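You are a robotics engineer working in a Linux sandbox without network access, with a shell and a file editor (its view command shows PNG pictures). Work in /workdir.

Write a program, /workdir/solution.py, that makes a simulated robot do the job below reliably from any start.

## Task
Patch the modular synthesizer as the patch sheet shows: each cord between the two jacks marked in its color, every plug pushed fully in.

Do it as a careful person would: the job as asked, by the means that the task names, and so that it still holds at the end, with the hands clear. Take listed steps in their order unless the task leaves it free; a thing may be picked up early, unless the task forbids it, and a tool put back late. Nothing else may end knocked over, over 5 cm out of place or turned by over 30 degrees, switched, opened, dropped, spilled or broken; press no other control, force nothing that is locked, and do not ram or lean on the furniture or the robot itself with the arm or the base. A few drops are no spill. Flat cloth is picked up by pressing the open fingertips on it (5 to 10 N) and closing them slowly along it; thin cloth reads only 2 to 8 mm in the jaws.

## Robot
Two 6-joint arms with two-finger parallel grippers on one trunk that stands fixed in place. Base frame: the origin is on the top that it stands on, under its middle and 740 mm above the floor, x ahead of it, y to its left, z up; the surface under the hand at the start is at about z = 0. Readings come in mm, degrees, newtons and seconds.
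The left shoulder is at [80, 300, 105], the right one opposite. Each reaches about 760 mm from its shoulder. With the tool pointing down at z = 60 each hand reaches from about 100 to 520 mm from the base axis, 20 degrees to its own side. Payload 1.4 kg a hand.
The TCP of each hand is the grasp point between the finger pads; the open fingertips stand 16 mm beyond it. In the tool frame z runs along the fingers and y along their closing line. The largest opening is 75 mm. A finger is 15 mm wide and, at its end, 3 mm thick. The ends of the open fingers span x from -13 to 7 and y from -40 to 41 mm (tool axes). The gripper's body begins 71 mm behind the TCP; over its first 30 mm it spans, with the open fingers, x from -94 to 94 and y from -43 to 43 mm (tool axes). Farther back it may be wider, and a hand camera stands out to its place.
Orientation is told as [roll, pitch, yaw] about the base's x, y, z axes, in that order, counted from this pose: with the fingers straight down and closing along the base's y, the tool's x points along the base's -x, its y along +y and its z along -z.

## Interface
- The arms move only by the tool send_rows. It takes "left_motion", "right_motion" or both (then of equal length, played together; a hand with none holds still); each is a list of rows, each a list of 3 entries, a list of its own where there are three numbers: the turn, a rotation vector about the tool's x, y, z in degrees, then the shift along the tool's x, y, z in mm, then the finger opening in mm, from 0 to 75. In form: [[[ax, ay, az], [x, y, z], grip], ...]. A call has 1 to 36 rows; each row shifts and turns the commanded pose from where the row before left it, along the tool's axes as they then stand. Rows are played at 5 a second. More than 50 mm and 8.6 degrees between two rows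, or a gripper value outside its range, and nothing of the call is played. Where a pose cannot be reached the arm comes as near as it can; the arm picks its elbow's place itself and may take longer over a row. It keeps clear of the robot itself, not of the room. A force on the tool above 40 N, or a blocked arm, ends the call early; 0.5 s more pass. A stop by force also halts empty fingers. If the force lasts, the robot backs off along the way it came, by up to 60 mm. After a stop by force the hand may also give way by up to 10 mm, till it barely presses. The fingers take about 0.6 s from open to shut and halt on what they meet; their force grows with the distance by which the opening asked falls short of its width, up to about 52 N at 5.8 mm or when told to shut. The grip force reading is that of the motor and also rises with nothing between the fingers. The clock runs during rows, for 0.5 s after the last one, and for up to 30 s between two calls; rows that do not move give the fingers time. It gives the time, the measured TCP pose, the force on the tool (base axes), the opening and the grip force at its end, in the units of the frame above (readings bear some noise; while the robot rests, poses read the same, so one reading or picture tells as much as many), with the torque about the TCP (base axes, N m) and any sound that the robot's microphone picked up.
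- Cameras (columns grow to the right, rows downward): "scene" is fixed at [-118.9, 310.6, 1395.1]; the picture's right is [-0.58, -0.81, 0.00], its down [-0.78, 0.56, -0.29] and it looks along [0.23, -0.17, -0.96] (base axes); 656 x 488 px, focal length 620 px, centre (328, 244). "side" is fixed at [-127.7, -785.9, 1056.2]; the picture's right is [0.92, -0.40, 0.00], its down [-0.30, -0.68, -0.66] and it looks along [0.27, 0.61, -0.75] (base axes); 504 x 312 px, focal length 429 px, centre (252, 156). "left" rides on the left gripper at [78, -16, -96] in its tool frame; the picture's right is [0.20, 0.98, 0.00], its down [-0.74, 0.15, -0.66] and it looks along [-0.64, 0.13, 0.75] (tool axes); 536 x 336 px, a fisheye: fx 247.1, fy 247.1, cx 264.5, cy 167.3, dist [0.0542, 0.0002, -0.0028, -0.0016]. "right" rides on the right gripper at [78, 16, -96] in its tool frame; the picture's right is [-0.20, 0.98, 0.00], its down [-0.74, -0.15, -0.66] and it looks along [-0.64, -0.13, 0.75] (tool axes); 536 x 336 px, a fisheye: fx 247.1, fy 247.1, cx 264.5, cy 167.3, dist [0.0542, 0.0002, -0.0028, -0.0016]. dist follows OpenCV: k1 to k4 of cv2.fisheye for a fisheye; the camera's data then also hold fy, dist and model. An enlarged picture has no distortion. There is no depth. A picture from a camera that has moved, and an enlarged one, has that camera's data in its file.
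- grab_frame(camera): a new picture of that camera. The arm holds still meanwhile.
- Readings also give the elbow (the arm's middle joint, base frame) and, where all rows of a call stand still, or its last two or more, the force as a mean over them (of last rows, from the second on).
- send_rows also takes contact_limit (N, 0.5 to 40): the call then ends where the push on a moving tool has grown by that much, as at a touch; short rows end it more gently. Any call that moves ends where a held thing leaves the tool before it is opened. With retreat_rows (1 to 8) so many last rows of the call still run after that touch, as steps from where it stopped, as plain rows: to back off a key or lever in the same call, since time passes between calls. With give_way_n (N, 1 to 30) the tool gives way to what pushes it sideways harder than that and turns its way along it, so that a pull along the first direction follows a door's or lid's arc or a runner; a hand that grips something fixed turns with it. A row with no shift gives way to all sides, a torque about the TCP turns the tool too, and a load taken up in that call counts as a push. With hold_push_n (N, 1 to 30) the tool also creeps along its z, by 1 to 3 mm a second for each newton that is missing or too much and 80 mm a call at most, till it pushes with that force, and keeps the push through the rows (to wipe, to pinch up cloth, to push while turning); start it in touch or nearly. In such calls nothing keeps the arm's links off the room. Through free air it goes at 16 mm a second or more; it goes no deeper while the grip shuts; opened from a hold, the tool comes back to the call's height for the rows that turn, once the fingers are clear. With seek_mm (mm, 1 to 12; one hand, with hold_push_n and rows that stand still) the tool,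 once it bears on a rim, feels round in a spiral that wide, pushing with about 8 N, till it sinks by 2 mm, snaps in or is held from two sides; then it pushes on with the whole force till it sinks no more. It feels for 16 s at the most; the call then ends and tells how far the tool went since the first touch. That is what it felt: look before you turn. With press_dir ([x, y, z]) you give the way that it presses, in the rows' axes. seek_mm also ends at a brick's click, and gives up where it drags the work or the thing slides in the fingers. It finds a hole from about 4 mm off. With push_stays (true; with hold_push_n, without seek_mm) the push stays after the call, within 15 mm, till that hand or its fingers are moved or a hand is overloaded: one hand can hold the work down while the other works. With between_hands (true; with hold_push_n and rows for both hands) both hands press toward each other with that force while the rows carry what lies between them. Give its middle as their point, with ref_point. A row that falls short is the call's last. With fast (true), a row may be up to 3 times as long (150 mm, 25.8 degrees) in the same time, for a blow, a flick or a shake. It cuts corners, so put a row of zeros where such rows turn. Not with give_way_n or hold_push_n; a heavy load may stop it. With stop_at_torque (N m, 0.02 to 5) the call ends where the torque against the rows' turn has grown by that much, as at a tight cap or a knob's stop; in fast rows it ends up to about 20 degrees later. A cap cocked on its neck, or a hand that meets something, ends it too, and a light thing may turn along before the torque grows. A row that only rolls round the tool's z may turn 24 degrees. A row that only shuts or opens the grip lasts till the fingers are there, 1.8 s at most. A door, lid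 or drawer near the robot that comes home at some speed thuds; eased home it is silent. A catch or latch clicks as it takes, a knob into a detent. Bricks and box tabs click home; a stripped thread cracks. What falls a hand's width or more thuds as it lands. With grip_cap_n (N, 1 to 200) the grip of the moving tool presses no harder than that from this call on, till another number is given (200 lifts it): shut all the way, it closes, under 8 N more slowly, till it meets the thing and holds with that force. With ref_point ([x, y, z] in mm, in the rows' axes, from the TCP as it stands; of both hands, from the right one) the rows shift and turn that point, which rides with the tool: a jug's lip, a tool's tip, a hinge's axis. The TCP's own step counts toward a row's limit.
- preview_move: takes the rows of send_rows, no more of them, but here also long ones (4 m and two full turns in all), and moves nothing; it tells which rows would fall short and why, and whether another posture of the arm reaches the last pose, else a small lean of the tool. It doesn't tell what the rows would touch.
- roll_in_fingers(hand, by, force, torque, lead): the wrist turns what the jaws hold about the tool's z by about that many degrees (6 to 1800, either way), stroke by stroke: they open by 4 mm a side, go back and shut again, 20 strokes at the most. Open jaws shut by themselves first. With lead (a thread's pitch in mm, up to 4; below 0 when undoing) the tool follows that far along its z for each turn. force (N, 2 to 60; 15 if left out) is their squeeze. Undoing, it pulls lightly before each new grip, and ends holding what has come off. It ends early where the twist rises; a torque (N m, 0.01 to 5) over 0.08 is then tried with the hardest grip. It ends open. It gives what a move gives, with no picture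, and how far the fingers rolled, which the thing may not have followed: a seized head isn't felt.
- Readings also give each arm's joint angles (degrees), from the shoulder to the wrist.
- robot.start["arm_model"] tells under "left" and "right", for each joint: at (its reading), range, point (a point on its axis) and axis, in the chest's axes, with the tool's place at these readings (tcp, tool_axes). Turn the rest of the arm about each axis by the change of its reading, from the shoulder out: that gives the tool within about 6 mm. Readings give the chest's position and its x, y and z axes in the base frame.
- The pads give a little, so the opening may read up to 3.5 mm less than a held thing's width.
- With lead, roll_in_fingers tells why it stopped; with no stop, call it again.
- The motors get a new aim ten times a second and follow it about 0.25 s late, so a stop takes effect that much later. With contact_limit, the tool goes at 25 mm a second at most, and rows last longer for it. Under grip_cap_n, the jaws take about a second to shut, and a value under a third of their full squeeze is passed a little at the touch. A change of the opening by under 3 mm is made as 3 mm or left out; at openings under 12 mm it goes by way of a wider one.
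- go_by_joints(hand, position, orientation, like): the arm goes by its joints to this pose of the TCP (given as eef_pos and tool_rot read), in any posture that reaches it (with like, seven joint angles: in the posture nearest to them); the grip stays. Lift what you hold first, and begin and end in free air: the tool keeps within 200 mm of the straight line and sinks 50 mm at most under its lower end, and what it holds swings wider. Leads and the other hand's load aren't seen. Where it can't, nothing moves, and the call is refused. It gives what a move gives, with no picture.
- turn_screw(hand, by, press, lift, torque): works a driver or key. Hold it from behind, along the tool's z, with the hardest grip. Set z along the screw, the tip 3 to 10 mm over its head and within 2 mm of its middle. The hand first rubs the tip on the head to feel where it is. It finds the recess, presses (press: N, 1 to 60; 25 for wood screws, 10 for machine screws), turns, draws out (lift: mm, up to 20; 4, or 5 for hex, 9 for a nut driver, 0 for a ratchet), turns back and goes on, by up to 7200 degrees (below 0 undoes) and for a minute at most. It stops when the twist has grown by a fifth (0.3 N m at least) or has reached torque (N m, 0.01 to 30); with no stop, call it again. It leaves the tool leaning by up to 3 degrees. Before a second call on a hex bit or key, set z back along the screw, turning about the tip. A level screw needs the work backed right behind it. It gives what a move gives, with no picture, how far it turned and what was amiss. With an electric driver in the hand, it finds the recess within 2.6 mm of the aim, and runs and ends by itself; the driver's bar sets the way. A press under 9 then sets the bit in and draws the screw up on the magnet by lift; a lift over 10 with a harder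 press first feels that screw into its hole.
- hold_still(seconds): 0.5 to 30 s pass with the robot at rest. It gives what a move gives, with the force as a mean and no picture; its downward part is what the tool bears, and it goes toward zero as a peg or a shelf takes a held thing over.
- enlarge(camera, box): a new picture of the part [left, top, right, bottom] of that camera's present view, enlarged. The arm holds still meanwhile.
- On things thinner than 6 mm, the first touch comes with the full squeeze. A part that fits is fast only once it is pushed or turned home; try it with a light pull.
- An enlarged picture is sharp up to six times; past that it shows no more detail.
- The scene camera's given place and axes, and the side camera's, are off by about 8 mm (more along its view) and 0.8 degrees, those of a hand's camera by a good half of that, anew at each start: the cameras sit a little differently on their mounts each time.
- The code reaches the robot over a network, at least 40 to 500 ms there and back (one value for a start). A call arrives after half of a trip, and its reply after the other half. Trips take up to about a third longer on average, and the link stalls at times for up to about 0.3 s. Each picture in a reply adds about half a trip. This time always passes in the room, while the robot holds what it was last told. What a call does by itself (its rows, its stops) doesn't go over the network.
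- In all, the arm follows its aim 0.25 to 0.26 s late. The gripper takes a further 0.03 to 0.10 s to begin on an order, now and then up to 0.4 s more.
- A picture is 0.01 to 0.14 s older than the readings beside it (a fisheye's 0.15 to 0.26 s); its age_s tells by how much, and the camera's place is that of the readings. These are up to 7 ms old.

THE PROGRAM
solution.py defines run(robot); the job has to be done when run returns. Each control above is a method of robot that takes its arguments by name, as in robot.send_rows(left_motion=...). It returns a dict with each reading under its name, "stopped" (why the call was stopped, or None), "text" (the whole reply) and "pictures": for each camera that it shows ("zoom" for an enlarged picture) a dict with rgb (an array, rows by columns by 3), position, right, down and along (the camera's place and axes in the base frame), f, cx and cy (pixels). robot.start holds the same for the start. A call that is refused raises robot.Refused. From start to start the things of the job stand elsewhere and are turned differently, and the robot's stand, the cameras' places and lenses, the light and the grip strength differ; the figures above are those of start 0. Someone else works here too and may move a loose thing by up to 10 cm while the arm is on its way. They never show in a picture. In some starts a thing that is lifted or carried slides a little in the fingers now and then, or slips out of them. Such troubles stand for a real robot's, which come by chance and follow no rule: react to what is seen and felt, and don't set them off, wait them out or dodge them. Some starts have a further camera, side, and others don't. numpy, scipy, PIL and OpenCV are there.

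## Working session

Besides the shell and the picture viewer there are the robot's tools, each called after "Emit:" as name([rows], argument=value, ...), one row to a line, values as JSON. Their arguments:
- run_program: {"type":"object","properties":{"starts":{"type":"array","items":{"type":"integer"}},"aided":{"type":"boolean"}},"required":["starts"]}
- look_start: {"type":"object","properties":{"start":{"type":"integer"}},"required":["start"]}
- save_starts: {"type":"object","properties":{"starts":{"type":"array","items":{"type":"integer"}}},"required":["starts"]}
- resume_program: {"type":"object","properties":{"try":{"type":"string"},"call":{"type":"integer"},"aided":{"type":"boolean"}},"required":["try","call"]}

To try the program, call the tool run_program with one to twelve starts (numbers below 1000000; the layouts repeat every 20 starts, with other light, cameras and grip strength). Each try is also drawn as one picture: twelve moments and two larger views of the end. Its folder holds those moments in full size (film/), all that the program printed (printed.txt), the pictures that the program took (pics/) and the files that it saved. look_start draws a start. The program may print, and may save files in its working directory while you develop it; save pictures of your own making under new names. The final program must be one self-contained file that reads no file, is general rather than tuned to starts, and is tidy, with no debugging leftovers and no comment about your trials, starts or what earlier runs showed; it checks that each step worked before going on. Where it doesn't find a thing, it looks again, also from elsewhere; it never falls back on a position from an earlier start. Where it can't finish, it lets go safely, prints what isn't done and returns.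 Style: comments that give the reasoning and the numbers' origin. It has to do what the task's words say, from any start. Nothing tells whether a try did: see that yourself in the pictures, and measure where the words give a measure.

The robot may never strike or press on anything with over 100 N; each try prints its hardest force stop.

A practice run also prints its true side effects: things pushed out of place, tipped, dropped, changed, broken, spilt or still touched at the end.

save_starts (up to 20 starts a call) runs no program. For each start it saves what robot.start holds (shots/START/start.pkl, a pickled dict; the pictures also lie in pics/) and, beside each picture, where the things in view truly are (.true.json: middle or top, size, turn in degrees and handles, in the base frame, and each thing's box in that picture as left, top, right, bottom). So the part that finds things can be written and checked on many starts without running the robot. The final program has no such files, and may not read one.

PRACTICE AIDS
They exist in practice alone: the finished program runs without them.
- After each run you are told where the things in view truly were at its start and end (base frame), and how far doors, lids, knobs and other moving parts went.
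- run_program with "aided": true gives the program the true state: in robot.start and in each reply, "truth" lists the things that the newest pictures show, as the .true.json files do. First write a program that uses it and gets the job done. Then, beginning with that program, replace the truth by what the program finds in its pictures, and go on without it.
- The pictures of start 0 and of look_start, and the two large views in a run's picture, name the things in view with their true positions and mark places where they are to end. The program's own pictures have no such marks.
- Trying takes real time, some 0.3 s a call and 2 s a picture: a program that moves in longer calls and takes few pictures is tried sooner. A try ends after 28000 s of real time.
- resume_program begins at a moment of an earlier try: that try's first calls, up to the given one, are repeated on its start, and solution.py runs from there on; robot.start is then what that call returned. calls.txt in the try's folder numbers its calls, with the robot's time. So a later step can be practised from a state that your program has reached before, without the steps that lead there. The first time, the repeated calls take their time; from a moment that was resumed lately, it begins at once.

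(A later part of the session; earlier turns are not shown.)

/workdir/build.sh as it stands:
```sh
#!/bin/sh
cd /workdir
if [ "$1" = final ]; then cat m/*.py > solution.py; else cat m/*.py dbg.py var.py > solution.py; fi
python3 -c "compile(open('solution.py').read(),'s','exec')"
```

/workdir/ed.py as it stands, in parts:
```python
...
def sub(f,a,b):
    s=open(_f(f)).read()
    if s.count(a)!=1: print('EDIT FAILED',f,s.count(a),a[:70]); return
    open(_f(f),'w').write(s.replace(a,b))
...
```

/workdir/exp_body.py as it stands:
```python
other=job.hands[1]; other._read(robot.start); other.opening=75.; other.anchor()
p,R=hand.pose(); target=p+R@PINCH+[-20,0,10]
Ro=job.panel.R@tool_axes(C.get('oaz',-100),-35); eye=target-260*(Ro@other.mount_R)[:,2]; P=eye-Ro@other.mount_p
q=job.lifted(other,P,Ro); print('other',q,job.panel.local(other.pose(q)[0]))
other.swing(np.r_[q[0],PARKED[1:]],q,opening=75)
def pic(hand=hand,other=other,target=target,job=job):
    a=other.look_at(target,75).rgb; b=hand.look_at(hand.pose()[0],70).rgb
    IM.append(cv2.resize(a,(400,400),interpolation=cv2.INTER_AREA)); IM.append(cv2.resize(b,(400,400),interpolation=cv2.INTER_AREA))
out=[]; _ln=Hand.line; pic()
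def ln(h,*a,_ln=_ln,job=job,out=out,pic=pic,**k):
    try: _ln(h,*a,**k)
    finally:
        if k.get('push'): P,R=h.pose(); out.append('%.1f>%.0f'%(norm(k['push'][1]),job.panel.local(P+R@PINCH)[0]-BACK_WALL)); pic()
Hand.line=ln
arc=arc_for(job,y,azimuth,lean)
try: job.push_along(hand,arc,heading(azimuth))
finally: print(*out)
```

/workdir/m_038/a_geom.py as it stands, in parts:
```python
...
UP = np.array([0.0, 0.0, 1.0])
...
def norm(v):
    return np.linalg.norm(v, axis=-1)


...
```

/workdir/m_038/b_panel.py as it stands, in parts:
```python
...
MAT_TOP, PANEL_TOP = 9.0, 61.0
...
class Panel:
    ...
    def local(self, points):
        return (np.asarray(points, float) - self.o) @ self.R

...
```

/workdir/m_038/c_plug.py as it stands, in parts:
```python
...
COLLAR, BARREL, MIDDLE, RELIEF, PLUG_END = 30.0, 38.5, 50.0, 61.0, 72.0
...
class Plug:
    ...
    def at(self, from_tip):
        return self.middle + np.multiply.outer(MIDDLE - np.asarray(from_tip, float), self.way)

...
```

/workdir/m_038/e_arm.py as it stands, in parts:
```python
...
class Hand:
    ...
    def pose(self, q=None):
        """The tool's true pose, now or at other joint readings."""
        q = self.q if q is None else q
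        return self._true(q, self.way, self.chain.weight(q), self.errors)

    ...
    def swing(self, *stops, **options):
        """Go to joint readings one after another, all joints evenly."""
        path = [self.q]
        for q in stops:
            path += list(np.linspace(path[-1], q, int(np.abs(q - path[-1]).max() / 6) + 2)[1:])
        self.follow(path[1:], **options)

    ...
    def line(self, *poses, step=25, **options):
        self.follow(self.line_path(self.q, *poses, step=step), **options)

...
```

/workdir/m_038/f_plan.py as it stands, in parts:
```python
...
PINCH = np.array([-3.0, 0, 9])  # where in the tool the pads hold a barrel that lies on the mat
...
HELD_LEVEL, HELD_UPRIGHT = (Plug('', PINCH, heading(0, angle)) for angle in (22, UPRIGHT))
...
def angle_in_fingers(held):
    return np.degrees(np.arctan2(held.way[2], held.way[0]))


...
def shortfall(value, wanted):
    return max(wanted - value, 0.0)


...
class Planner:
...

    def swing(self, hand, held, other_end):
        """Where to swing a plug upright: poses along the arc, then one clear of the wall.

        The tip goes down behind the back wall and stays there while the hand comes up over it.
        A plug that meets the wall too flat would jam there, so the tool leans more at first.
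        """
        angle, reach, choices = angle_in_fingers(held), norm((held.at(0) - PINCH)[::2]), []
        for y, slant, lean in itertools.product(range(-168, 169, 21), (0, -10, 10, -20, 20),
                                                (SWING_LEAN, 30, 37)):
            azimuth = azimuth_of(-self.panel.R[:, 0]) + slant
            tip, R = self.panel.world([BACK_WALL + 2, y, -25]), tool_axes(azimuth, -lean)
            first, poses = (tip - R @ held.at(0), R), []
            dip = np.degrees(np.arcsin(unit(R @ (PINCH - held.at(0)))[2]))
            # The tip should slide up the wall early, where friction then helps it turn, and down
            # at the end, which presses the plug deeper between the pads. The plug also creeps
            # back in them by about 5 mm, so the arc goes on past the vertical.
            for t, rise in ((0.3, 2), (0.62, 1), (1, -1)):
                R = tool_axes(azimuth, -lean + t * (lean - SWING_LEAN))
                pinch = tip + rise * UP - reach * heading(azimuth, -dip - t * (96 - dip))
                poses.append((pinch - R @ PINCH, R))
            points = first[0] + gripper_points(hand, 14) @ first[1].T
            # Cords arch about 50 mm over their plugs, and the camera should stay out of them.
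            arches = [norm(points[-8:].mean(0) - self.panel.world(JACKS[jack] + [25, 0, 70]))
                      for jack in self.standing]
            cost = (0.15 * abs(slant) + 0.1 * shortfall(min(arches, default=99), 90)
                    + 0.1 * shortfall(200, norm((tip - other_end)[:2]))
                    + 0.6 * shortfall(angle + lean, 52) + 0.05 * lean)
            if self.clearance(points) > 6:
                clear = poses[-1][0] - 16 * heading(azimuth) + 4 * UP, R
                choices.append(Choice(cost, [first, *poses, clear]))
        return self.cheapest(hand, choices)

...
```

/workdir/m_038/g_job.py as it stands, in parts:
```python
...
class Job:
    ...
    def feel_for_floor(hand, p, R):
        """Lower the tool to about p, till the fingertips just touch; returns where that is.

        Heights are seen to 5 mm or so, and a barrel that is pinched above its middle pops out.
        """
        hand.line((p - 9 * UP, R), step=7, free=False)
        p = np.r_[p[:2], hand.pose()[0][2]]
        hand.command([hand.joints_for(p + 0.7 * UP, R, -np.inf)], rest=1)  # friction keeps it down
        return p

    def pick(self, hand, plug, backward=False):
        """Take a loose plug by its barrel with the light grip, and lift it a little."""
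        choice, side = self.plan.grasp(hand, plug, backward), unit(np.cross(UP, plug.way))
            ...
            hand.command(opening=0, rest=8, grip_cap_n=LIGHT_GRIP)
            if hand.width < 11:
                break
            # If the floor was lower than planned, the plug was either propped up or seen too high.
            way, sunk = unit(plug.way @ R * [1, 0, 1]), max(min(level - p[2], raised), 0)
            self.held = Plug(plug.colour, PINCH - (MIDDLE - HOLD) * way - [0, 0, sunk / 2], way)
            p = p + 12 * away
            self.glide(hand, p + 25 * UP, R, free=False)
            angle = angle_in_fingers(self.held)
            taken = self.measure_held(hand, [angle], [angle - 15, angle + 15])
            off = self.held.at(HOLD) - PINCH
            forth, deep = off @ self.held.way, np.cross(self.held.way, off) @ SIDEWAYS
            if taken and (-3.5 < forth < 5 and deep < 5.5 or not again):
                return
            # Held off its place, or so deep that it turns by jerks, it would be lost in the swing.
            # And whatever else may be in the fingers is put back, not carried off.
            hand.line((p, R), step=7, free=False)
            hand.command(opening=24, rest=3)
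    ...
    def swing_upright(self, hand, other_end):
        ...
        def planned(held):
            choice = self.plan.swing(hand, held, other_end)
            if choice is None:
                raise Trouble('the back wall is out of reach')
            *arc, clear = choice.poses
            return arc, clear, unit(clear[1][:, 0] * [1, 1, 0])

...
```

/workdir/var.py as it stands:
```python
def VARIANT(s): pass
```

```bash
cd /workdir && sed -n 480,951p m/g_job.py
```

```text
        self.travel(hand, p + 16 * UP, R)
        hand.command(rest=2, grip_cap_n=FULL_GRIP)
        if not hand.take_bearings(self.panel) and self.panel_has_moved():
            raise Missed('the synthesizer has moved')
        view = self.look_at_held(hand)
        slid = drawn_back(view, self.held) or 0  # in the shade or behind its cord it may not show
        if abs(slid) > 5:
            raise Missed('the plug has slid in the fingers')
        self.held.middle = self.held.at(MIDDLE + slid)
        # The camera judges poorly how far the tip is from it; a touch beside the jack tells.
        p, R = self.upright_at(self.hole(jack), R)
        higher = self.touch_down(hand, p + 13 * aside, R) - GIVE
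        hand.line((p + 13 * aside + (8 - higher) * UP, R), free=False)
        if abs(higher) > 6:
            raise Missed('the tip is not where it was seen')
        self.held = self.held.moved_along_sight(view.p, -higher)
        p, R = self.upright_at(self.hole(jack), R)
        if self.plan.standing:
            self.sweep(hand, p, R, 23 if self.setbacks[colour, jack] else 17)
        # The tip finds the hole from 2 mm off. A plug that has turned on the way has it ahead.
        for forth, across in ((0, 0), (-3, 0), (3, 0), (0, 3), (0, -3), (-6, 0)):
            place = p + forth * ahead + across * aside
            if self.touch_down(hand, place, R) > GIVE + 3:
                break
            hand.line((place + 6 * UP, R), step=8, free=False)
        else:
            raise Missed(f'the plug did not find {jack_name(jack)}')
        depth = self.work_in(hand, self.held.at(0))
        if abs(COLLAR - RESTING - depth) > 2.5:  # it isn't on the jack's spring
            slid = drawn_back(self.look_at_held(hand), self.held)
            if slid is None or abs(slid) > 3 or not 13 < depth < 22:
                raise Missed(f'the plug did not go into {jack_name(jack)}')
        depth = min(depth, COLLAR - RESTING)
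        self.plan.standing[jack], self.held = self.plug_in(jack, colour, depth), None
        hand.command(opening=SNUG, rest=4)

    def work_in(self, hand, tip):
        """Push a plug down on its jack's spring; returns how deep it is.

        Four degrees aslant it jams, so it is rocked for as long as that helps: first against the
        way that it tends to turn in the fingers, and back only if the tip is too deep to skid.
        """
        depth, tilt = -np.inf, 4
        for rocks_left in range(4, -1, -1):
            self.push(hand, tip, [([4, 8, 11, 14], 0)])
            p, R = hand.pose()
            pivot = p + R @ tip
            gain, depth = PANEL_TOP - pivot[2] - depth, PANEL_TOP - pivot[2]
            if depth > 16 or not rocks_left or gain < 0.8 and (tilt < 0 or depth < 9):
                return depth
            tilt = -8 if gain < 0.8 else 4 * np.sign(tilt)
            R = R @ turn(-tilt * SIDEWAYS)
            hand.line((pivot - R @ tip, R), step=0.8, free=False, push=(tip, -11 * UP))

    @staticmethod
    def push(hand, tip, stages):
        """Push a plug straight down by stages, and ease off; True if it snapped in.

        A command that merely lies below the plug would bend the soft wrist and jam the shaft,
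        so each joint is given the very torque of a vertical push.
        """
        hand.has_heard('snap')
        for forces, twist in stages:
            twists = twist * heading(45 * np.arange(len(forces)))
            twists[-1] = 0
            try:
                hand.command([hand.pushing(hand.q, tip, -force * UP, twist)
                              for force, twist in zip(forces, twists)])
            except Trouble:  # the plug's jump into the jack can trip the arm's force stop
                return hand.has_heard('snap')
            # After the last row, that stop takes the command back without telling.
            if forces[-1] > max(20, 2 * norm(hand.force)):
                hand.anchor()
            snapped = hand.has_heard('snap')
            if snapped:
                hand.command([hand.pushing(hand.q, tip, -20 * UP)])
                break
        hand.command(np.linspace(hand.aim_q, hand.q, 4)[1:])
        return snapped

    def reach_standing(self, jack, hand=None):
        """Bring a hand's open fingers to both sides of a standing plug; returns the hand."""
        liked = self.liked_slant(self.plan.standing[jack].colour, jack)
        choice, hand = min(((self.plan.insertion(h, HELD_UPRIGHT, jack, 28, liked), h)
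                            for h in ([hand] if hand else self.hands)), key=lambda c: cost_of(c[0]))
        if choice is None:
            raise Trouble(f'{jack_name(jack)} is out of reach')
        R = choice.poses[0][1]
        p, ahead = self.plan.standing[jack].middle - R @ DEEP_PINCH, unit(R[:, 0] * [1, 1, 0])
        # Coming down in front of the plug, the fingers brush its cord back and don't pinch it.
        self.travel(hand, p + 14 * ahead + 40 * UP, R, opening=28)
        if not hand.take_bearings(self.panel) and self.panel_has_moved():
            raise Trouble('the synthesizer has moved')
        self.standing_proud(hand, jack)
        hand.line((self.plan.standing[jack].middle - R @ DEEP_PINCH + 14 * ahead + 8 * UP, R),
                  step=12)
        return hand

    def grip_standing(self, hand, jack):
        """Close the open fingers deep on a plug that stands between them; returns how it is held.

        They close lightly first, since a cord that is caught beside the plug must not be crushed.
        """
        plug, camera_side = self.plan.standing[jack], hand.pose()[1][:, 0]
        for lean in (-SWING_LEAN, np.degrees(np.arcsin(camera_side[2]))):  # else as it leans now
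            R = tool_axes(azimuth_of(camera_side), lean)
            p = plug.middle - R @ DEEP_PINCH
            if hand.room(hand.joints_for(p, R, -np.inf)) > 6:
                break
        for again in (True, True, False):
            hand.settle(p, R, 1.0)
            hand.command(opening=0, rest=7, grip_cap_n=LIGHT_GRIP)
            # A cord that can't be shaken off from three sides is held along with the barrel.
            if 11 < hand.width < (14.5 if again or self.setbacks[plug.colour, jack] < 2 else 19):
                hand.command(rest=3, grip_cap_n=FULL_GRIP)
                return plug.seen_from(*hand.pose())
            if hand.width < 3:
                self.forget(jack)
                break
            if again:  # sliding down close along the barrel, the fingers strip a cord off it
                hand.command(opening=26, rest=3)
                hand.line((p + 28 * UP, R), step=10, free=False)
                hand.command(opening=SNUG, rest=3)
                hand.settle(p + 26 * UP, R, 1.0)
                hand.line((p, R), step=5, free=False)
        self.setbacks[plug.colour, jack] += 1
        raise Trouble(f'the {plug.colour} plug in {jack_name(jack)} was not gripped')

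    def push_home(self, hand, jack, again):
        """Grip the plug anew, so that nothing strains it sideways, push it home and check it.

        If it doesn't snap in, it has jammed or a cord is under its collar. With again, it is then
        drawn out, to be set in anew, and the answer is False.
        """
        held = self.grip_standing(hand, jack)
        if self.plan.standing[jack].at(0)[2] > PANEL_TOP - 15:
            self.work_in(hand, held.at(0))
        snapped = self.push(hand, held.at(0), HOME_PUSH)
        self.setbacks[held.colour, jack] += not snapped
        if again and not snapped:
            self.pull_out(hand, jack, held)
            return False
        self.let_go(hand, 35)
        hand.take_bearings(self.panel)
        # A cord in front of the plug can mislead the camera by some millimetres, but hardly by 8.
        if (self.standing_proud(hand, jack) or 0) > 8 or not snapped:
            raise Trouble(f'the plug is not home in {jack_name(jack)}')
        self.plan.standing[jack] = self.plug_in(jack, held.colour)
        self.seated.add(jack)
        return True

    def pull_out(self, hand, jack, held):
        """Draw a gripped plug out of its jack; it is then held as if it had been swung."""
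        self.held, (p, R) = held, hand.pose()
        depth = shortfall((p + R @ held.at(0))[2], PANEL_TOP)
        self.forget(jack)
        for force in (0, 8, 16, 24):
            hand.line((p + (depth + 10) * UP, R), step=7, free=False, push=(held.at(0), force * UP))
            if hand.pose()[0][2] > p[2] + depth:
                hand.command(rest=1, grip_cap_n=FIRM_GRIP)
                hand.has_heard('pop')
                return
        self.plan.standing[jack], self.held = self.plug_in(jack, held.colour, depth), None
        raise Trouble(f'the plug did not come out of {jack_name(jack)}')

    def unplug(self, jack, hand=None):
        """Take a standing plug out of its jack; returns the hand that holds it."""
        hand = self.reach_standing(jack, hand)
        self.pull_out(hand, jack, self.grip_standing(hand, jack))
        return hand

    def let_go(self, hand, up):
        hand.command(opening=26, rest=4, grip_cap_n=FIRM_GRIP)
        self.held = None
        p, R = hand.pose()
        self.glide(hand, p + up * UP, R, free=False)

    def lay_down(self, hand, spot):
        choice = self.plan.laying(hand, self.held, spot)
        if choice is None:
            raise Trouble('no place to lay the plug')
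        p, R = choice.poses[0]
        self.travel(hand, p + 20 * UP, R)
        hand.settle(p + 10 * UP, R, 2)
        hand.line((p, R), step=5, free=False)
        self.let_go(hand, 30)

    def free_spot(self, hand, near):
        for _, spot in self.plan.spots(self.held, near):
            if self.plan.laying(hand, self.held, spot):
                return spot
        raise Trouble('there is no place to lay the plug')

    # ---- deciding

    def must_pass(self, jack, other):
        """Whether the cord's other end would yet have to pass an end that is in this own jack.

        Each such pass twists the cord, and two of them kink it.
        """
        second, = set(self.patch[other.colour]) - {jack}
        sides = np.array([self.panel.local(other.middle)[1], JACKS[second, 1]]) - JACKS[jack, 1]
        return sides.prod() < -100

    def destination(self, hand, other, held=HELD_UPRIGHT):
        """(cost, jack) for a cord's end, given its other: its own if hand and cord reach it.

        Else it rests loosely in a spare jack. There it drags nothing, and either hand can take it.
        """
        own = [jack for jack in self.patch[other.colour] if jack not in self.plan.standing]
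        anchored = any(map(other.is_like, self.plan.standing.values()))
        ways = []
        for jack in set(range(len(JACKS))) - set(self.plan.standing):
            span = cord_needed(other, self.hole(jack))
            if anchored:
                cost = 3 * shortfall(SLACK, span)
            else:  # it is dragged to within about 215 mm, and should stay out on the open mat
                end = self.hole(jack) + (other.at(PLUG_END) - self.hole(jack)) * min(215 / span, 1)
                cost = 1.5 * shortfall(self.panel.beside(end), 75) + shortfall(170, span) ** 2 / 900
            if jack in own:
                cost += 30 * self.must_pass(jack, other) * anchored
            else:
                # A cord from the jack in front would be caught in the fingers and carried off.
                far = norm(JACKS[own] - JACKS[jack]).max()
                cost += (45 + 60 * (jack - 8 in self.plan.standing) + 0.1 * far
                         + 0.3 * shortfall(280, far))
            ways.append((cost, jack))
        best = np.inf, None
        for cost, jack in sorted(ways):
            if cost < best[0]:
                cost += cost_of(self.plan.insertion(hand, held, jack))
                best = min(best, (cost, jack), key=lambda way: way[0])
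        return best

    def carry_to(self, hand, jack, other, measured):
        """Take the held plug to a jack, else to the best one that it reaches the way it is held.

        It is swung upright first unless it is known to be.
        """
        colour, pushed = self.held.colour, False
        for _ in range(5):
            if not measured:
                self.swing_upright(hand, other.at(PLUG_END))
            measured = False
            if angle_in_fingers(self.held) < FLATTEST:
                continue
            if jack is None or self.plan.insertion(hand, self.held, jack) is None:
                _, jack = self.destination(hand, other, self.held)
            if jack is None:
                raise Trouble('no jack is within reach')
            try:
                self.enter(hand, jack)
            except Missed:
                hand.command(rest=1, grip_cap_n=FIRM_GRIP)
                continue
            if jack not in self.patch[colour]:
                return self.let_go(hand, 35)
            if self.push_home(hand, jack, again=not pushed):
                return
            measured = pushed = True
        raise Trouble(f'the {colour} plug would not go into {jack_name(jack)}')

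    def bring(self, plug, other):
        """Lay a plug that is turned the wrong way, or too far off, where it can be taken on."""
        grasps = [(choice.cost + 20 * backward, hand, backward) for hand in self.hands
                  for backward in (False, True)
                  for choice in [self.plan.grasp(hand, plug, backward)] if choice]
        best = np.inf, None, None, None
        for cost, spot in self.plan.spots(plug, other.at(PLUG_END))[:200]:
            if not grasps or cost + min(g[0] for g in grasps) >= best[0]:
                break
            ways = []
            for effort, hand, backward in grasps:
                held = Plug(plug.colour, PINCH, heading(180 * backward, 0 if backward else 8))
                ways.append((effort + cost_of(self.plan.laying(hand, held, spot)), hand, backward))
            effort, hand, backward = min(ways, key=lambda way: way[0])
            if cost + effort < best[0]:
                cost += effort + min(cost_of(self.plan.grasp(h, spot)) for h in self.hands)
                best = min(best, (cost, spot, hand, backward), key=lambda way: way[0])
        _, spot, hand, backward = best
        if spot is not None:
            self.pick(hand, plug, backward)
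            self.last_seen[plug.colour] = spot.middle
            self.lay_down(hand, spot)
        return spot is not None

    def draw_out(self, colour):
        """Lift a cord high by its standing end, so that the other end comes free and untwists.

        That end is set down far out on the mat. From there the cord is paid out toward the case,
        since it would coil if it were let straight down.
        """
        hand = self.unplug(self.jacks_holding(colour)[0])
        self.rise(hand)
        # If the cord is caught, the plug slips out. It is held harder if that has been of no use.
        hand.command(rest=2, grip_cap_n=min(2 * (LIGHT_GRIP + self.failures[colour]), FIRM_GRIP))
        (p, R), side = hand.pose(), np.sign(hand.chain.points[0, 1])
        far, near = self.panel.world([[-20, 410 * side, -45], [100, 240 * side, -45]])
        self.last_seen[colour] = far
        for point, lower in ((p, 0), (far, 0), (far, 150)):  # by then the hanging tip touches
            self.glide(hand, point, R, HANGING_HEIGHT - lower, free=False, rest=6)
        self.glide(hand, near, R, self.travel_height(R), free=False)
        self.carry_to(hand, None, Plug(colour, far, unit(far - near)), False)

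    def finish(self, colour):
        """Both ends are in their jacks: push one home."""
        jack = self.open_jacks(colour)[0]
        hand = self.reach_standing(jack)
        if not self.push_home(hand, jack, again=True):
            self.carry_to(hand, jack, self.plan.standing[self.jacks_holding(colour)[0]], True)

    def move_loose(self, colour):
        """Take an end off the mat: the one nearer to the case, or after a failure the other."""
        loose = sorted(self.plan.lying(colour), key=lambda plug: self.panel.distance(plug.middle))
        ends = loose + [self.plan.standing[jack] for jack in self.jacks_holding(colour)]
        if len(loose) == 2 and self.failures[colour] % 2:
            loose, ends = loose[1:], ends[::-1]
        ways = []
        for (k, plug), hand in itertools.product(enumerate(loose), self.hands):
            other = ends[-1 - k]  # the plug itself, if the other end is hidden
            cost = cost_of(self.plan.grasp(hand, plug)) + 60 * k
            if cost < np.inf:
                cost += cost_of(self.plan.swing(hand, HELD_LEVEL, other.at(PLUG_END)))
                more, jack = self.destination(hand, other)
                ways.append((cost + more, hand, plug, jack, other))
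        cost, hand, plug, jack, other = min(ways, key=lambda way: way[0], default=[np.inf] * 5)
        if cost < np.inf:
            self.last_seen[colour] = (plug if self.jacks_holding(colour) else other).middle
            self.pick(hand, plug)
            self.carry_to(hand, jack, other, False)
        elif not any(self.bring(plug, ends[-1 - k]) for k, plug in enumerate(loose)):
            self.mistaken += loose
            if not self.jacks_holding(colour) or not self.failures[colour]:
                raise Trouble(f"a {colour} plug {'is out of reach' if loose else 'was not found'}")
            self.draw_out(colour)

    def move_resting(self, colour):
        """Both ends stand in jacks: take one that isn't in its own nearer to it."""
        jacks, ways = self.jacks_holding(colour), []
        for source, hand in itertools.product(set(jacks) - set(self.patch[colour]), self.hands):
            cost, jack = self.destination(hand, self.plan.standing[sum(jacks) - source])
            cost += cost_of(self.plan.insertion(hand, HELD_UPRIGHT, source, 28))
            # The end that lags behind goes first, as it lets the other one reach farther.
            cost -= 0.1 * norm(JACKS[self.open_jacks(colour)] - JACKS[source]).min()
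            ways.append((cost, hand, source, jack))
        cost, hand, source, jack = min(ways, key=lambda way: way[0])
        if cost == np.inf:
            raise Trouble(f'a jack of the {colour} cord cannot be reached')
        self.unplug(source, hand)
        try:
            self.carry_to(hand, jack, self.plan.standing[sum(jacks) - source], True)
        except Snagged:  # a cord that is caught between the fingers comes free when they open
            self.setbacks[colour, source] += 1
            self.enter(hand, source)
            self.let_go(hand, 35)
            raise

    def advance(self, colour):
        """Do the next thing that this cord needs."""
        stuck = self.failures[colour] % 4 == 3
        if self.ends_missing(colour) and not stuck:
            self.search(colour)
        jacks = self.jacks_holding(colour)
        if set(jacks) == set(self.patch[colour]):
            self.finish(colour)
        elif len(jacks) == 2:
            self.move_resting(colour)
        elif jacks and stuck:
            self.draw_out(colour)
        else:
            self.move_loose(colour)

    def recover(self):
        """After trouble: lay down what is still held, and get the fingers open and clear."""
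        for hand in self.hands:
            try:
                hand.back_out()
                if self.held is not None and hand.opening == 0 and hand.width > 5:
                    ends = [self.hole(jack) for jack in self.jacks_holding(self.held.colour)]
                    ends.append(self.last_seen.get(self.held.colour, hand.p))
                    hand.command(rest=1, grip_cap_n=LIGHT_GRIP)  # its cord may be snagged
                    self.lay_down(hand, self.free_spot(hand, ends[0]))
            finally:
                if hand.opening == 0:
                    self.let_go(hand, 25)
        self.held = None

    def hindrance(self, colour):
        """How much this cord, once it is in, will be in the way of the cords still to come.

        From a front jack it arches over the back jack behind it, and toward its other end.
        """
        to_come = [c for c in self.patch if c != colour and self.open_jacks(c)]
        wanted, total = sum(map(self.open_jacks, to_come), []), 0
        for jack, second in itertools.permutations(self.patch[colour]):
            total += 2 * (jack + 8 in wanted)
            total += jack < 8 and jack + 8 + np.sign(second % 8 - jack) in wanted
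        return total

    def next_colour(self):
        """A cord that is half done; else the least hindering and nearest; None if none is left.

        A cord that keeps failing waits until the others are done.
        """
        def rank(colour):
            nearness = [self.panel.distance(plug.middle) for plug in self.plan.lying(colour)]
            return (self.failures[colour] // 7, -len(self.jacks_holding(colour)),
                    self.hindrance(colour), min(nearness, default=999))
        left = [c for c in self.patch if self.open_jacks(c) and self.failures[c] < 15]
        return min(left, key=rank, default=None)

    def all_home(self):
        """Look at every plug once more: work on later cords may have pulled one up."""
        popped = [hand.has_heard('pop') for hand in self.hands]
        for jack in sorted(self.seated, key=lambda jack: jack % 8):
            proud = self.inspect(jack)
            if any(popped) if proud is None else proud > 5:
                self.seated.discard(jack)
        return self.next_colour() is None

    def prepare(self):
        for hand in self.hands:
            hand.swing(hand.q + [0, 0, -12, -8, 0, 0], PARKED)
        self.panel = self.find_panel()
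        self.plan = Planner(self.panel, self.hands, self.panel.world(SHEET_DOTS + [350, 0, -61]))
        for hand in self.hands:
            self.calibrate(hand)
        for hand in self.hands:
            self.park(hand)
        reading = next(filter(None, (read_sheet(v, self.panel) for v in self.sheet_views())), None)
        if reading is None:
            raise Trouble('the patch sheet could not be read')
        self.patch, self.plan.sheet = reading

    def work(self):
        self.prepare()
        for _ in range(100):  # a cord takes about four steps if nothing goes wrong
            colour = None
            try:
                self.recover()
                self.survey()
                colour = self.next_colour()
                if colour is not None:
                    self.advance(colour)
                    self.failures[colour] = 0
                elif self.all_home():
                    return
            except (Trouble, self.robot.Refused) as trouble:
                print(f'Trying again: {trouble}.')
                if colour is not None:
                    self.failures[colour] += 1

    def leave(self):
        """Take the hands clear, and tell what isn't done."""
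        for step in [self.recover] + [functools.partial(self.park, hand) for hand in self.hands]:
            try:
                step()
            except (Trouble, self.robot.Refused) as trouble:
                print(f'While clearing the hands: {trouble}.')
        left = [f'{colour} in {jack_name(jack)}' for colour in self.patch
                for jack in self.open_jacks(colour)]
        print('Not done: ' + (', '.join(left) or 'any cord') + '.' if left or not self.patch
              else 'All cords are patched and all plugs are home.')


def run(robot):
    job = Job(robot)
    try:
        job.work()
    except (Trouble, robot.Refused) as trouble:
        print(f'Giving up: {trouble}.')
    job.leave()
```

```bash
cd /workdir && cat ed.py && cat > e1.py <<'EOF'
from ed import *
sub('f_plan', '''    def swing(self, hand, held, other_end):
        """Where to swing a plug upright: poses along the arc, then one clear of the wall.
''', '''    def swing(self, hand, held, source, other_end):
        """Where to swing a plug from source upright: poses along the arc, then clear of the wall.
''')
sub('f_plan', '''        angle, reach, choices = angle_in_fingers(held), norm((held.at(0) - PINCH)[::2]), []
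''', '''        angle, reach, choices = angle_in_fingers(held), norm((held.at(0) - PINCH)[::2]), []
        source_y, other_y = self.panel.local(np.array([source, other_end]))[:, 1]
''')
sub('f_plan', '''            cost = (0.15 * abs(slant) + 0.1 * shortfall(min(arches, default=99), 90)
                    + 0.1 * shortfall(200, norm((tip - other_end)[:2]))
                    + 0.6 * shortfall(angle + lean, 52) + 0.05 * lean)
''', '''            cost = (0.15 * abs(slant) + 0.1 * shortfall(min(arches, default=99), 90)
                    + 0.6 * shortfall(angle + lean, 52) + 0.05 * lean)
            if other_end[2] > PANEL_TOP:  # past its standing end, the cord winds round the fingers
                cost += 0.06 * shortfall((y - other_y) * np.sign(source_y - other_y), 100)
            else:  # a slack cord loops about them
                cost += 0.1 * shortfall(200, norm((tip - other_end)[:2]))
''')
sub('g_job', '''            choice = self.plan.swing(hand, held, other_end)
''', '''            choice = self.plan.swing(hand, held, source, other_end)
''')
sub('g_job', '''        angle = angle_in_fingers(self.held)
        arc, clear, toward = planned(self.held if''', '''        angle, source = angle_in_fingers(self.held), hand.pose()[0]
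        arc, clear, toward = planned(self.held if''')
sub('g_job', '''self.plan.swing(hand, HELD_LEVEL, other.at(PLUG_END)))''', '''self.plan.swing(hand, HELD_LEVEL, plug.middle, other.at(PLUG_END)))''')
sub('g_job', '''rest=1)  # friction keeps it down
        return p
''', '''rest=1)  # friction keeps it down
        if hand.pose()[0][2] > p[2] + 2:  # but not if the arm is stretched out
            hand.line((p - 2 * UP, R), step=7, free=False)
        return p
''')
EOF
python3 e1.py && awk 'length>100{print FILENAME": "FNR}' m/*.py; cat m/e_arm.py; cat dbg.py
```

```text
def _f(f): return '/workdir/m/'+f+'.py' if '.' not in f else f
def sub(f,a,b):
    s=open(_f(f)).read()
    if s.count(a)!=1: print('EDIT FAILED',f,s.count(a),a[:70]); return
    open(_f(f),'w').write(s.replace(a,b))
def between(f,a,z,b):
    s=open(_f(f)).read(); i=s.find(a); j=s.find(z,i+1) if z else len(s)
    if s.count(a)!=1 or j<0: print('EDIT FAILED',f,s.count(a),j,a[:70]); open('/workdir/failed.txt','a').write(b); return
    open(_f(f),'w').write(s[:i]+b+s[j:])
# ------------------------------------------------------------------------------------- the arms

JOINTS = [0, 1, 3, 4, 5, 6]  # the third of the seven readings is a dummy
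# N m per radian, from the force readings against the lag behind the command.
STIFFNESS = np.array([80.0, 80, 80, 10, 10, 10])


class Chain:
    """An arm's joints as its readings have them."""

    SQUARE = np.array([0.0, 0, 90, 0, 90, 0])

    def __init__(self, start, side):
        model, chest = start['arm_model'][side], np.array(start['chest position'])
        self.home, self.range = np.array(model['at'])[JOINTS], np.array(model['range'])[JOINTS]
        self.range[2, 0] = 28  # the elbow is straight at 14 degrees; nearer, it loses control
        self.points = np.array(model['point'])[JOINTS] + chest
        self.axes = unit(np.array(model['axis'])[JOINTS])
        self.tcp = np.array(model['tcp']) + chest
        self.tool = Rotation.from_matrix(np.array(model['tool_axes']).T).as_matrix()
        # The links, taken in the posture with the upper arm upright and all the rest level.
        tcp, self.level_tool, points, axes = self.forward(self.SQUARE)
        wrist = np.r_[points[4, :2], points[5, 2]]  # where the last two axes meet
        self.to_wrist = (wrist - tcp) @ self.level_tool
        self.links = np.diff(np.vstack([points[:4], wrist]), axis=0) @ [1, 0, 1j]
        self.senses = np.round(axes[range(6), [2, 1, 1, 1, 2, 0]])

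    def forward(self, q):
        """The tool's place and axes, and each joint's place and axis."""
        R, t, points, axes = np.eye(3), np.zeros(3), [], []
        for axis, point, angle in zip(self.axes, self.points, q - self.home):
            points.append(R @ point + t)
            axes.append(R @ axis)
            R = R @ turn(axis * angle)
            t = points[-1] - R @ point
        return R @ self.tcp + t, R @ self.tool, np.array(points), np.array(axes)

    def inverse(self, p, R):
        """Joint angles for a pose, with the elbow up; the joints' ranges are not heeded."""
        wrist = p + R @ self.to_wrist - self.points[0]
        swing = azimuth_of(wrist)
        pitch, side, roll = Rotation.from_matrix(
            turn(-swing * UP) @ R @ self.level_tool.T).as_euler('YZX', True)
        # In the arm's upright plane, points are complex numbers: ahead and up.
        foot, upper, fore, last = self.links
        span = norm(wrist[:2]) + 1j * wrist[2] - foot - last * np.exp(-1j * np.radians(pitch))
        cosine = (abs(span) ** 2 + abs(upper) ** 2 - abs(fore) ** 2) / (2 * abs(span * upper))
        elbow = abs(upper) * span / abs(span) * np.exp(1j * np.arccos(np.clip(cosine, -1, 1)))
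        first, second = np.angle([upper / elbow, fore / (span - elbow)], deg=True)
        q = self.SQUARE + self.senses * [swing, first, second - first, wrapped(pitch - second),
                                         side, roll]
        P, Q, points, axes = self.forward(q)  # one step more for the model's rounded figures
        J = np.vstack([np.cross(axes, P - points).T, 200 * axes.T])
        error = np.r_[p - P, 200 * cv2.Rodrigues(R @ Q.T)[0].ravel()]
        return q + np.degrees(np.linalg.solve(J.T @ J + np.eye(6), J.T @ error)).clip(-1, 1)

    def weight(self, q):
        """Roughly the torque (N m) with which each joint bears the links beyond it."""
        P, R, points, axes = self.forward(q)
        middles = np.array([points[1:3].mean(0), points[2:4].mean(0), points[4], points[5],
                            P - R @ [46, 0, 95]])
        kilos = np.triu(np.tile([1.3, 1.0, 0.5, 0.4, 0.7], (6, 1)), -1)
        levers = np.cross(axes[:, None], points[:, None] - middles)[..., 2]
        return 9.8e-3 * (kilos * levers).sum(1)


class Hand:
    """An arm that knows where its tool truly is, and moves it there in spite of friction.

    Its errors are a vector that is fitted to where the hand camera finds itself over the panel.
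    """

    # Each joint's offset, sag (per N m) and backlash; the camera's shift and turn on its mount;
    # the base's shift and tilt in the world. Means and spreads are from fits to many views.
    OFFSET, SAG, BACKLASH = slice(0, 6), slice(6, 12), slice(12, 18)
    MOUNT_SHIFT, MOUNT_TURN = slice(18, 21), slice(21, 24)
    BASE_SHIFT, BASE_TILT = slice(24, 27), slice(27, 29)
    MEAN = np.r_[np.zeros(6), 0, .06, .06, .3, .35, 0, -.15, -.07, -.03, -.03, -.07, -.04,
                 np.zeros(11)]
    SPREAD = np.r_[1, 1, 1, 2.5, 2, 3, .001, .04, .08, .15, .2, .001, [.04] * 6,
                   3, 3, 7, .4, .4, .4, 12, 12, 8, .25, .25]

    def __init__(self, robot, side):
        self.robot, self.side, self.chain = robot, side, Chain(robot.start, side)
        self.errors, self.heard = self.MEAN.copy(), ''
        self.sightings, self.trusted = [], 0  # of the panel, and how many are sure to be right
        self.q, self.way = self.chain.home, np.zeros(6)  # way: where each joint is in its backlash
        # How far the command has to lead each joint to move it, upward and downward.
        self.friction = np.outer([1, -1], [.35, .9, .8, .7, .65, .6])
        self._read(robot.start)
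        self.lens = View(robot.start['pictures'][side])
        self.mount_p, self.mount_R = (self.lens.p - self.p) @ self.R, self.R.T @ self.lens.R
        self.opening = min(self.width, 75.0)
        self.anchor()

    def _read(self, reply):
        def reading(name):
            return np.array(reply[f'{self.side}_{name}'], float)

        self.reply, self.width = reply, float(reading('gripper_width'))
        self.p, self.force = reading('eef_pos'), reading('contact_force')
        self.heard += ' '.join(re.findall('heard:(.*)', reply['text']))
        self.R = Rotation.from_euler('xyz', reading('tool_rot'), True).as_matrix() @ TOOL_DOWN
        q = self.chain.inverse(self.p, self.R)  # finer than the joint angles are told
        self.way = np.clip(self.way + (q - self.q) / 0.15, -1, 1)
        self.q = q

    def anchor(self):
        """Make the commanded pose, from which the rows count, a known one: the present."""
        self.aim_q, self.aim = self.q, (self.p, self.R)
        angles = Rotation.from_matrix(self.R @ TOOL_DOWN).as_euler('xyz', True)
        try:
            self._read(self.robot.go_by_joints(
                hand=self.side, position=self.p.tolist(), orientation=angles.tolist(),
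                like=np.insert(self.q, 2, 0).tolist()))
            self.anchored = True
        except self.robot.Refused:  # as where a joint has been pushed past the end of its range
            self.anchored = False

    def back_out(self):
        """Lift the hand and turn its fingers down, row by row, until it can be anchored again."""
        for _ in range(10):
            if not self.anchored:
                spin = np.cross(self.R[:, 2], -UP) @ self.R
                row = [(8 * spin / max(norm(spin), 0.14)).tolist(), (25 * UP @ self.R).tolist(),
                       self.opening]
                self._read(self.robot.send_rows(**{f'{self.side}_motion': [row]}))
                self.anchor()

    # ---- where the tool and the camera truly are

    def _true(self, q, way, weight, errors):
        q = q + errors[self.OFFSET] + errors[self.SAG] * weight + errors[self.BACKLASH] * way
        p, R = self.chain.forward(q)[:2]
        tilt, foot = turn(np.r_[errors[self.BASE_TILT], 0]), self.chain.points[0]
        return tilt @ (p - foot) + foot + errors[self.BASE_SHIFT], tilt @ R

    def _eye(self, p, R, errors):
        return (p + R @ (self.mount_p + self.mount_R @ errors[self.MOUNT_SHIFT]),
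                R @ self.mount_R @ turn(errors[self.MOUNT_TURN]))

    def pose(self, q=None):
        """The tool's true pose, now or at other joint readings."""
        q = self.q if q is None else q
        return self._true(q, self.way, self.chain.weight(q), self.errors)

    def _placed(self, picture):
        view = View(picture)
        p, R = self._eye(*self.pose(), self.errors)
        return view.placed(p, R @ (self.R @ self.mount_R).T @ view.R)

    def eye_at(self, p, R):
        """The hand camera as it will stand with the tool at this pose."""
        return self.lens.placed(*self._eye(p, R, self.errors))

    def look(self):
        return self._placed(self.robot.grab_frame(camera=self.side)['pictures'][self.side])

    def look_at(self, point, radius):
        """An enlarged view of so many mm round a point."""
        box = self.eye_at(*self.pose()).box_round(point, radius, True)
        return self._placed(self.robot.enlarge(camera=self.side, box=box)['pictures']['zoom'])

    def take_bearings(self, panel):
        """Find the camera's place from the panel and learn from it; False if it wasn't seen."""
        view = self.look()
        found = len(self.sightings) >= 3 and panel.locate(view, False) or panel.locate(view, True)
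        # Once the arm is known, a surprise of a centimetre means that labels were mistaken.
        if not found or len(self.sightings) >= 6 and norm(found.p - view.p) > 10:
            return False
        self.sightings.append((self.q, self.way, self.chain.weight(self.q), found.p, found.R))

        def misfit(z):
            errors, rows = self.MEAN + z * self.SPREAD, []
            for q, way, weight, p, R in self.sightings:
                P, Q = self._eye(*self._true(q, way, weight, errors), errors)
                rows.append(np.r_[(P - p) / 0.4, cv2.Rodrigues(Q @ R.T)[0].ravel() / 0.002])
            rows[-1] = 4 * rows[-1]  # the next move is made here, so this view has to fit best
            return np.concatenate([z] + rows)

        z = least_squares(misfit, (self.errors - self.MEAN) / self.SPREAD, max_nfev=4).x
        self.errors = self.MEAN + z * self.SPREAD
        return True

    def joints_for(self, p, R, margin=2.0):
        """Joint readings that put the tool truly at this pose."""
        tilt, foot = turn(np.r_[self.errors[self.BASE_TILT], 0]), self.chain.points[0]
        q = self.chain.inverse((p - foot - self.errors[self.BASE_SHIFT]) @ tilt + foot, tilt.T @ R)
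        q = q - self.errors[self.OFFSET]
        q = q - self.errors[self.SAG] * self.chain.weight(q)
        if self.room(q) < margin:
            raise Unreachable('out of reach')
        return q

    def room(self, q):
        """Degrees left to the nearest end of a joint's range."""
        return np.minimum(q - self.chain.range[:, 0], self.chain.range[:, 1] - q).min()

    def meets_itself(self, q):
        """Whether the robot would hold back from this joint command to keep clear of itself."""
        over = np.r_[q[0], 30, 80, 60, q[4:]]  # an open posture from which to come down
        rows, (p, R) = [], self.aim
        for stop in [*np.linspace(self.aim_q, over, 6)[1:], q]:
            P, Q = self.chain.forward(stop)[:2]
            rows.append([turn_vector(R.T @ Q).tolist(), ((P - p) @ R).tolist(), 26])
            p, R = P, Q
        text = self.robot.preview_move(**{f'{self.side}_motion': rows})['text']
        return f'row {len(rows)}' in text

    # ---- moving

    def rows_to(self, path):
        """Rows through these joint commands, each within 40 mm and 8 degrees."""
        rows, (p, R) = [], self.aim
        for q in path:
            P, Q = self.chain.forward(np.clip(q, *(self.chain.range + [0.7, -0.7]).T))[:2]
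            spin = turn_vector(R.T @ Q)
            n = int(max(norm(P - p) / 40, norm(spin) / 8)) + 1
            rows += [[(spin / n).tolist(), ((P - p) @ R @ turn(spin * k / n) / n).tolist(),
                      self.opening] for k in range(n)]
            p, R = P, Q
        return rows, (p, R)

    def command(self, path=(), opening=None, rest=2, **options):
        """Send joint commands as they are, then rest for some rows."""
        if opening is not None:
            self.opening = float(opening)
        rows, aim = self.rows_to(path)
        rows += [[[0, 0, 0], [0, 0, 0], self.opening]] * rest
        for k in range(0, len(rows), 36):
            reply = self.robot.send_rows(**{f'{self.side}_motion': rows[k:k + 36]}, **options)
            self._read(reply)
            if reply['stopped'] or re.search('short|commanded pose', reply['text']):
                self.anchor()
                raise Trouble(f"the {self.side} arm stopped ({reply['stopped'] or 'fell short'})")
        self.aim = aim
        if len(path):
            self.aim_q = path[-1]

    def has_heard(self, sound):
        """Whether this sound came since it was last asked for."""
        heard, self.heard = sound in self.heard, self.heard.replace(sound, '')
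        return heard

    def is_held_back(self):
        """Whether a joint lags more than friction explains: by about 3 N at the fingers."""
        return (np.abs(self.aim_q - self.q) > [3.5, 3.5, 3.5, 4, 4, 4]).any()

    def follow(self, path, free=True, push=None, **options):
        """Go through joint readings, with the command ahead by each joint's friction.

        With push (a point of the tool and a force), it is also ahead by what that force takes.
        """
        backlash = self.errors[self.BACKLASH]
        commands, last = [], self.q + backlash * self.way
        for q in path:
            way = np.sign(q - last) * (np.abs(q - last) > 0.04)
            lead = np.select([way > 0, way < 0], self.friction,
                             np.clip(self.aim_q - self.q, *self.friction[::-1]))
            commands.append(q + lead - backlash * np.where(way == 0, self.way, way))
            last = q
        if push:
            commands = [self.pushing(q, *push) for q in commands]
        self.command(commands, **options)
        if free and not self.is_held_back():  # what is left of the lead is the friction here
            lag = np.clip(self.aim_q - self.q, -2.5, 2.5)
            self.friction = np.where([way > 0, way < 0], lag, self.friction)

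    def swing(self, *stops, **options):
        """Go to joint readings one after another, all joints evenly."""
        path = [self.q]
        for q in stops:
            path += list(np.linspace(path[-1], q, int(np.abs(q - path[-1]).max() / 6) + 2)[1:])
        self.follow(path[1:], **options)

    def line_path(self, q, *poses, step=25):
        """Joint readings along straight lines from q through true poses."""
        path, (p, R) = [], self.pose(q)
        for P, Q in poses:
            spin = turn_vector(Q @ R.T)
            n = int(max(norm(P - p) / step, norm(spin) / 6)) + 1
            for t in np.arange(1, n + 1) / n:
                path.append(self.joints_for(p + t * (P - p), turn(t * spin) @ R, 1))
            p, R = P, Q
        return path

    def line(self, *poses, step=25, **options):
        self.follow(self.line_path(self.q, *poses, step=step), **options)

    def settle(self, p, R, within=0.7):
        """Go to a pose in free air, and again while friction leaves the tool off it."""
        for _ in range(4):
            self.line((p, R))
            if norm((self.pose()[0] - p) * [1, 1, 0.4]) < within:
                return

    def pushing(self, q, point, force, twist=(0, 0, 0)):
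        """The command that makes the tool, held at q, push and twist (N m) at a point of it."""
        p, R, points, axes = self.chain.forward(q)
        torque = np.cross(axes, p + R @ point - points) @ force / 1000 + axes @ twist
        return q + np.degrees(torque / STIFFNESS)



# ---------------- development only
import pickle,time,os,functools,traceback
np.set_printoptions(precision=1,suppress=True,linewidth=200)
LOGF=open('log.txt','w'); J={}; T0=time.time()
def log(*a):
    j=J.get('job'); t=max(h.reply['time'] for h in j.hands) if j else 0
    print('%4.0f'%t,*a,file=LOGF,flush=True)
def fp(p,loc=True):
    pan=J['job'].panel; m=pan.local(p.middle) if loc else p.middle; w=p.way@pan.R if loc else p.way
    if not loc: return '%s %.0f,%.0f a%.0f s%.2f'%(m.round().astype(int)[::2],m[1],wrapped(azimuth_of(w)),angle_in_fingers(p),p.score)
    return '%s%s az%.0f r%.0f'%(p.colour[0],m.round().astype(int),azimuth_of(w)%360,np.degrees(np.arcsin(w[2])))
N=[0]
def save(tag,im):
    N[0]+=1; cv2.imwrite('d%03d_%s.jpg'%(N[0],tag),im[...,::-1],[1,85]); return N[0]
def draw(v,ps):
    im=v.rgb.copy()
    for p in ps:
        for u in v.pixel(outline_points(v,p.middle[None],p.way[None])[0])[0]: cv2.circle(im,tuple(int(x*16) for x in np.clip(u,-99,999)),24 if len(ps)==1 else 10,(255,0,255),-1,cv2.LINE_AA,4)
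    return im
def wrap(cls,name,pre=None,post=None):
    f=getattr(cls,name) if cls else globals()[name]
    def g(*a,**k):
        if pre: pre(*a,**k)
        r=f(*a,**k)
        if post: post(r,*a,**k)
        return r
    setattr(cls,name,g) if cls else globals().__setitem__(name,g)
def az(h): return '%.0f'%(azimuth_of(h.pose()[1][:,0]@J['job'].panel.R)%360)
def hs(h): return '%s p%s f%s w%.1f'%(h.side[0],J['job'].panel.local(h.pose()[0]),h.force,h.width)
def keep(tag,**k):
    def plain(o):
        if isinstance(o,View): return dict(cls='View',**{a:(cv2.imencode('.jpg',b[...,::-1],[1,97])[1] if a=='rgb' else b) for a,b in o.__dict__.items() if a not in('maps','blurred')})
        if isinstance(o,Plug): return dict(cls='Plug',**o.__dict__)
        if isinstance(o,Panel): return dict(cls='Panel',o=o.o,R=o.R)
        if isinstance(o,dict): return {a:plain(b) for a,b in o.items()}
        if isinstance(o,(list,tuple)): return [plain(b) for b in o]
        return o
    pickle.dump(plain(k),open('k%03d_%s.pkl'%(N[0],tag),'wb'))
class Spy:
    def __init__(s,r): s.r=r; s.truth={}
    def __getattr__(s,n):
        f=getattr(s.r,n)
        if n not in('send_rows','enlarge','go_by_joints','preview_move'): return f
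        def g(**k):
            r=f(**k); J[n]=J.get(n,0)+1
            if n=='send_rows' and (r['stopped'] or re.search('short|command|back',r['text'])): log('TEXT',[l for l in r['text'].split('\n') if re.search('short|command|back|stop',l)])
            for x in re.findall('heard:(.*)',r['text']):
                if 'snap' not in x: log('   heard',x)
            if r.get('truth'): J.setdefault('truth',[]).append(r['truth']); J['truth']=J['truth'][-4:]
            return r
        return g
_init=Job.__init__
def _i(s,robot): _init(s,Spy(robot)); J['job']=s
Job.__init__=_i
wrap(Job,'calibrate',post=lambda r,s,h:h.side=='right' and log('cal',[len(h.sightings) for h in s.hands],s.panel.o))
def _sv(r,s):
    n=save('survey',np.vstack([np.hstack([draw(v,s.plan.loose) for v in s.plan.views[k:k+2]]) for k in(0,2)]))
    keep('survey',views=s.plan.views,panel=s.panel,truth=J.get('truth'),standing=s.plan.standing,loose=s.plan.loose)
    c=s.next_colour(); log('SURVEY',n,'%d/%d'%(len(s.plan.loose),12-len(s.plan.standing)),*[fp(p)+' z%.0f'%p.score for p in s.plan.loose if p.colour==c],'real %.0f'%(time.time()-T0))
wrap(Job,'survey',post=_sv)
def _fit(r,views,guess,side,spread,widths,tries=600,**k):
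    if tries>200 and norm(guess.middle)>60:
        n=save('fit',np.hstack([draw(v,[r]) for v in views])); keep('fit',views=views,guess=guess,fit=r)
        log('     fit',n,fp(r),'s%.2f'%r.score,[round(likeness(v,r)) for v in views])
wrap(None,'fit_plug',post=_fit)
def tilt(h,c):
    T=[t for t in (J.get('truth') or [[]])[-1] if t['name']==c+' patch plug' and norm(np.array(t['centre'])-h.pose()[0])<70]
    return 'T%s/%.0f'%([round(t.get('tilt',-1)) for t in T],np.degrees(np.arccos(-(h.pose()[1]@J['job'].held.way)[2])))
_mh=Job.measure_held
def measure_held(s,h,*a):
    g=copy.copy(s.held); J['views']=None
    try: return _mh(s,h,*a)
    finally:
        r=s.held; views=[J['lah']]; n=save('fit',np.hstack([draw(v,[r]) for v in views])); keep('held',views=views,guess=g,fit=r)
        log('     held',n,fp(r,False),'w%.1f'%h.width,'a%.0f'%angle_in_fingers(g),tilt(h,r.colour) if len(a[0])>1 else '')
Job.measure_held=measure_held
wrap(Job,'look_at_held',post=lambda r,s,h:J.__setitem__('lah',r))
wrap(Job,'pick',pre=lambda s,h,p,b=False:log(' pick',h.side[0],'back' if b else ''),post=lambda r,s,h,p,b=False:log(' picked',hs(h)))
wrap(Job,'reach_standing',pre=lambda s,j,h=None:log(' reach',j))
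wrap(Job,'pull_out',post=lambda r,s,h,*a:log('   took',h.side[0],fp(s.held,False),'az',az(h),'w%.1f'%h.width))
def _ln(r,h,*poses,**k):
    if k.get('push') and abs(k['push'][1][2])<1e-6:
        p,R=poses[-1]; t=unit(k['push'][1]); norm(t)>.5 and log('  %.1f>%.0f'%(norm(k['push'][1]),J['job'].panel.local(h.pose()[0]+h.pose()[1]@PINCH)[0]-BACK_WALL))
wrap(Hand,'line',post=_ln)
wrap(Job,'enter',pre=lambda s,h,j:log(' enter',j),post=lambda r,s,h,j:log('   in az',az(h)))
_td=Job.touch_down
def td(h,p,R):
    r=_td(h,p,R); log('   t%.1f'%r); return r
Job.touch_down=staticmethod(td)
wrap(Hand,'command',post=lambda r,h,*a,**k:k.get('opening')==0 and k.get('rest')==7 and not 11<h.width<14.5 and log('   grip w=%.1f az'%h.width,az(h)))
_push=Job.push
def push(h,tip,f):
    n=J.get('send_rows'); J['F']=[]; r=_push(h,tip,f); p,R=h.pose(); log('   pushed',f[-1][0][-1],'n%d'%(J['send_rows']-n),'%.1f'%(PANEL_TOP-(p+R@tip)[2]),'snap' if r else '',*(['F'+','.join(J['F'])] if len(f)>1 else [])); return r
wrap(Hand,'command',post=lambda r,h,*a,**k:J.setdefault('F',[]).append('%.0f'%norm(h.force)))
wrap(Hand,'is_held_back',post=lambda r,h:np.abs(h.aim_q-h.q).max()>2.5 and log('   LAG' if r else '   lag','held' if J['job'].held else '',h.aim_q-h.q))
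wrap(Hand,'anchor',post=lambda r,h:h.anchored or log('   ANCHOR REFUSED',h.q))
Job.push=staticmethod(push)
wrap(Job,'lay_down',pre=lambda s,h,p:log(' lay',h.side,fp(p)))
wrap(Job,'push_home',post=lambda r,s,h,j,again:log('   SEATED' if r else '   REDO',j))
_ff=Job.feel_for_floor
def ff(h,p,R):
    r=_ff(h,p,R); log('   floor %.1f z%.1f e%.1f'%(p[2]-r[2],r[2],h.pose()[0][2]-r[2]),(h.pose()[0]-p)[:2]); return r
Job.feel_for_floor=staticmethod(ff)
wrap(None,'drawn_back',post=lambda r,v,p:(log('   back',r,save('back',draw(v,[p]))),keep('back',views=[v],fit=p,r=r)))
def _si(r,s,view,c):
    if view.p[2]<900: log('  close',save('search',draw(view,[p for p in r if p.score>-6])),*[fp(p)+' z%.0f'%p.score for p in r if p.score>-6]); keep('search',views=[view],panel=s.panel,truth=J.get('truth'),colour=c)
wrap(Job,'sightings',post=_si)
wrap(Job,'forget',pre=lambda s,j:s.held is None and log('  GONE',j))
wrap(Job,'panel_has_moved',post=lambda r,s:r and log('  PANEL MOVED',s.panel.o))
Missed.__init__=lambda s,m:(Exception.__init__(s,m),log('   missed:',m))[0]
wrap(Hand,'take_bearings',post=lambda r,s,p:r or log('   no bearings'))
wrap(Hand,'settle',post=lambda r,s,p,R,w=0.7:w<=1 and log('   settle',s.pose()[0]-p))
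wrap(Job,'inspect',pre=lambda s,j:log(' inspect',j))
wrap(Job,'draw_out',pre=lambda s,c:log(' DRAW OUT',c))
_print=print
def print(*a,**k):
    if 'file' in k: _print(*a,**k)
    else:
        s=J['job']; log('!!',*a,save('trouble',s.scene_at(s.panel.world([60,0,0]),230).rgb))
def run(robot):
    try: s=Job(robot); VARIANT(s); s.work(); s.leave()
    except Exception: log('CRASH',traceback.format_exc().replace('\n',' // ')[-500:])
    s=J['job']; save('end',s.scene_at(s.panel.world([60,0,0]),200).rgb); log('END seated',len(s.seated),'previews',J.get('preview_move'),'real %.0f'%(time.time()-T0))
```

```bash
cd /workdir && ./build.sh && cp solution.py solution_040.py
```

```text
(no output)
```

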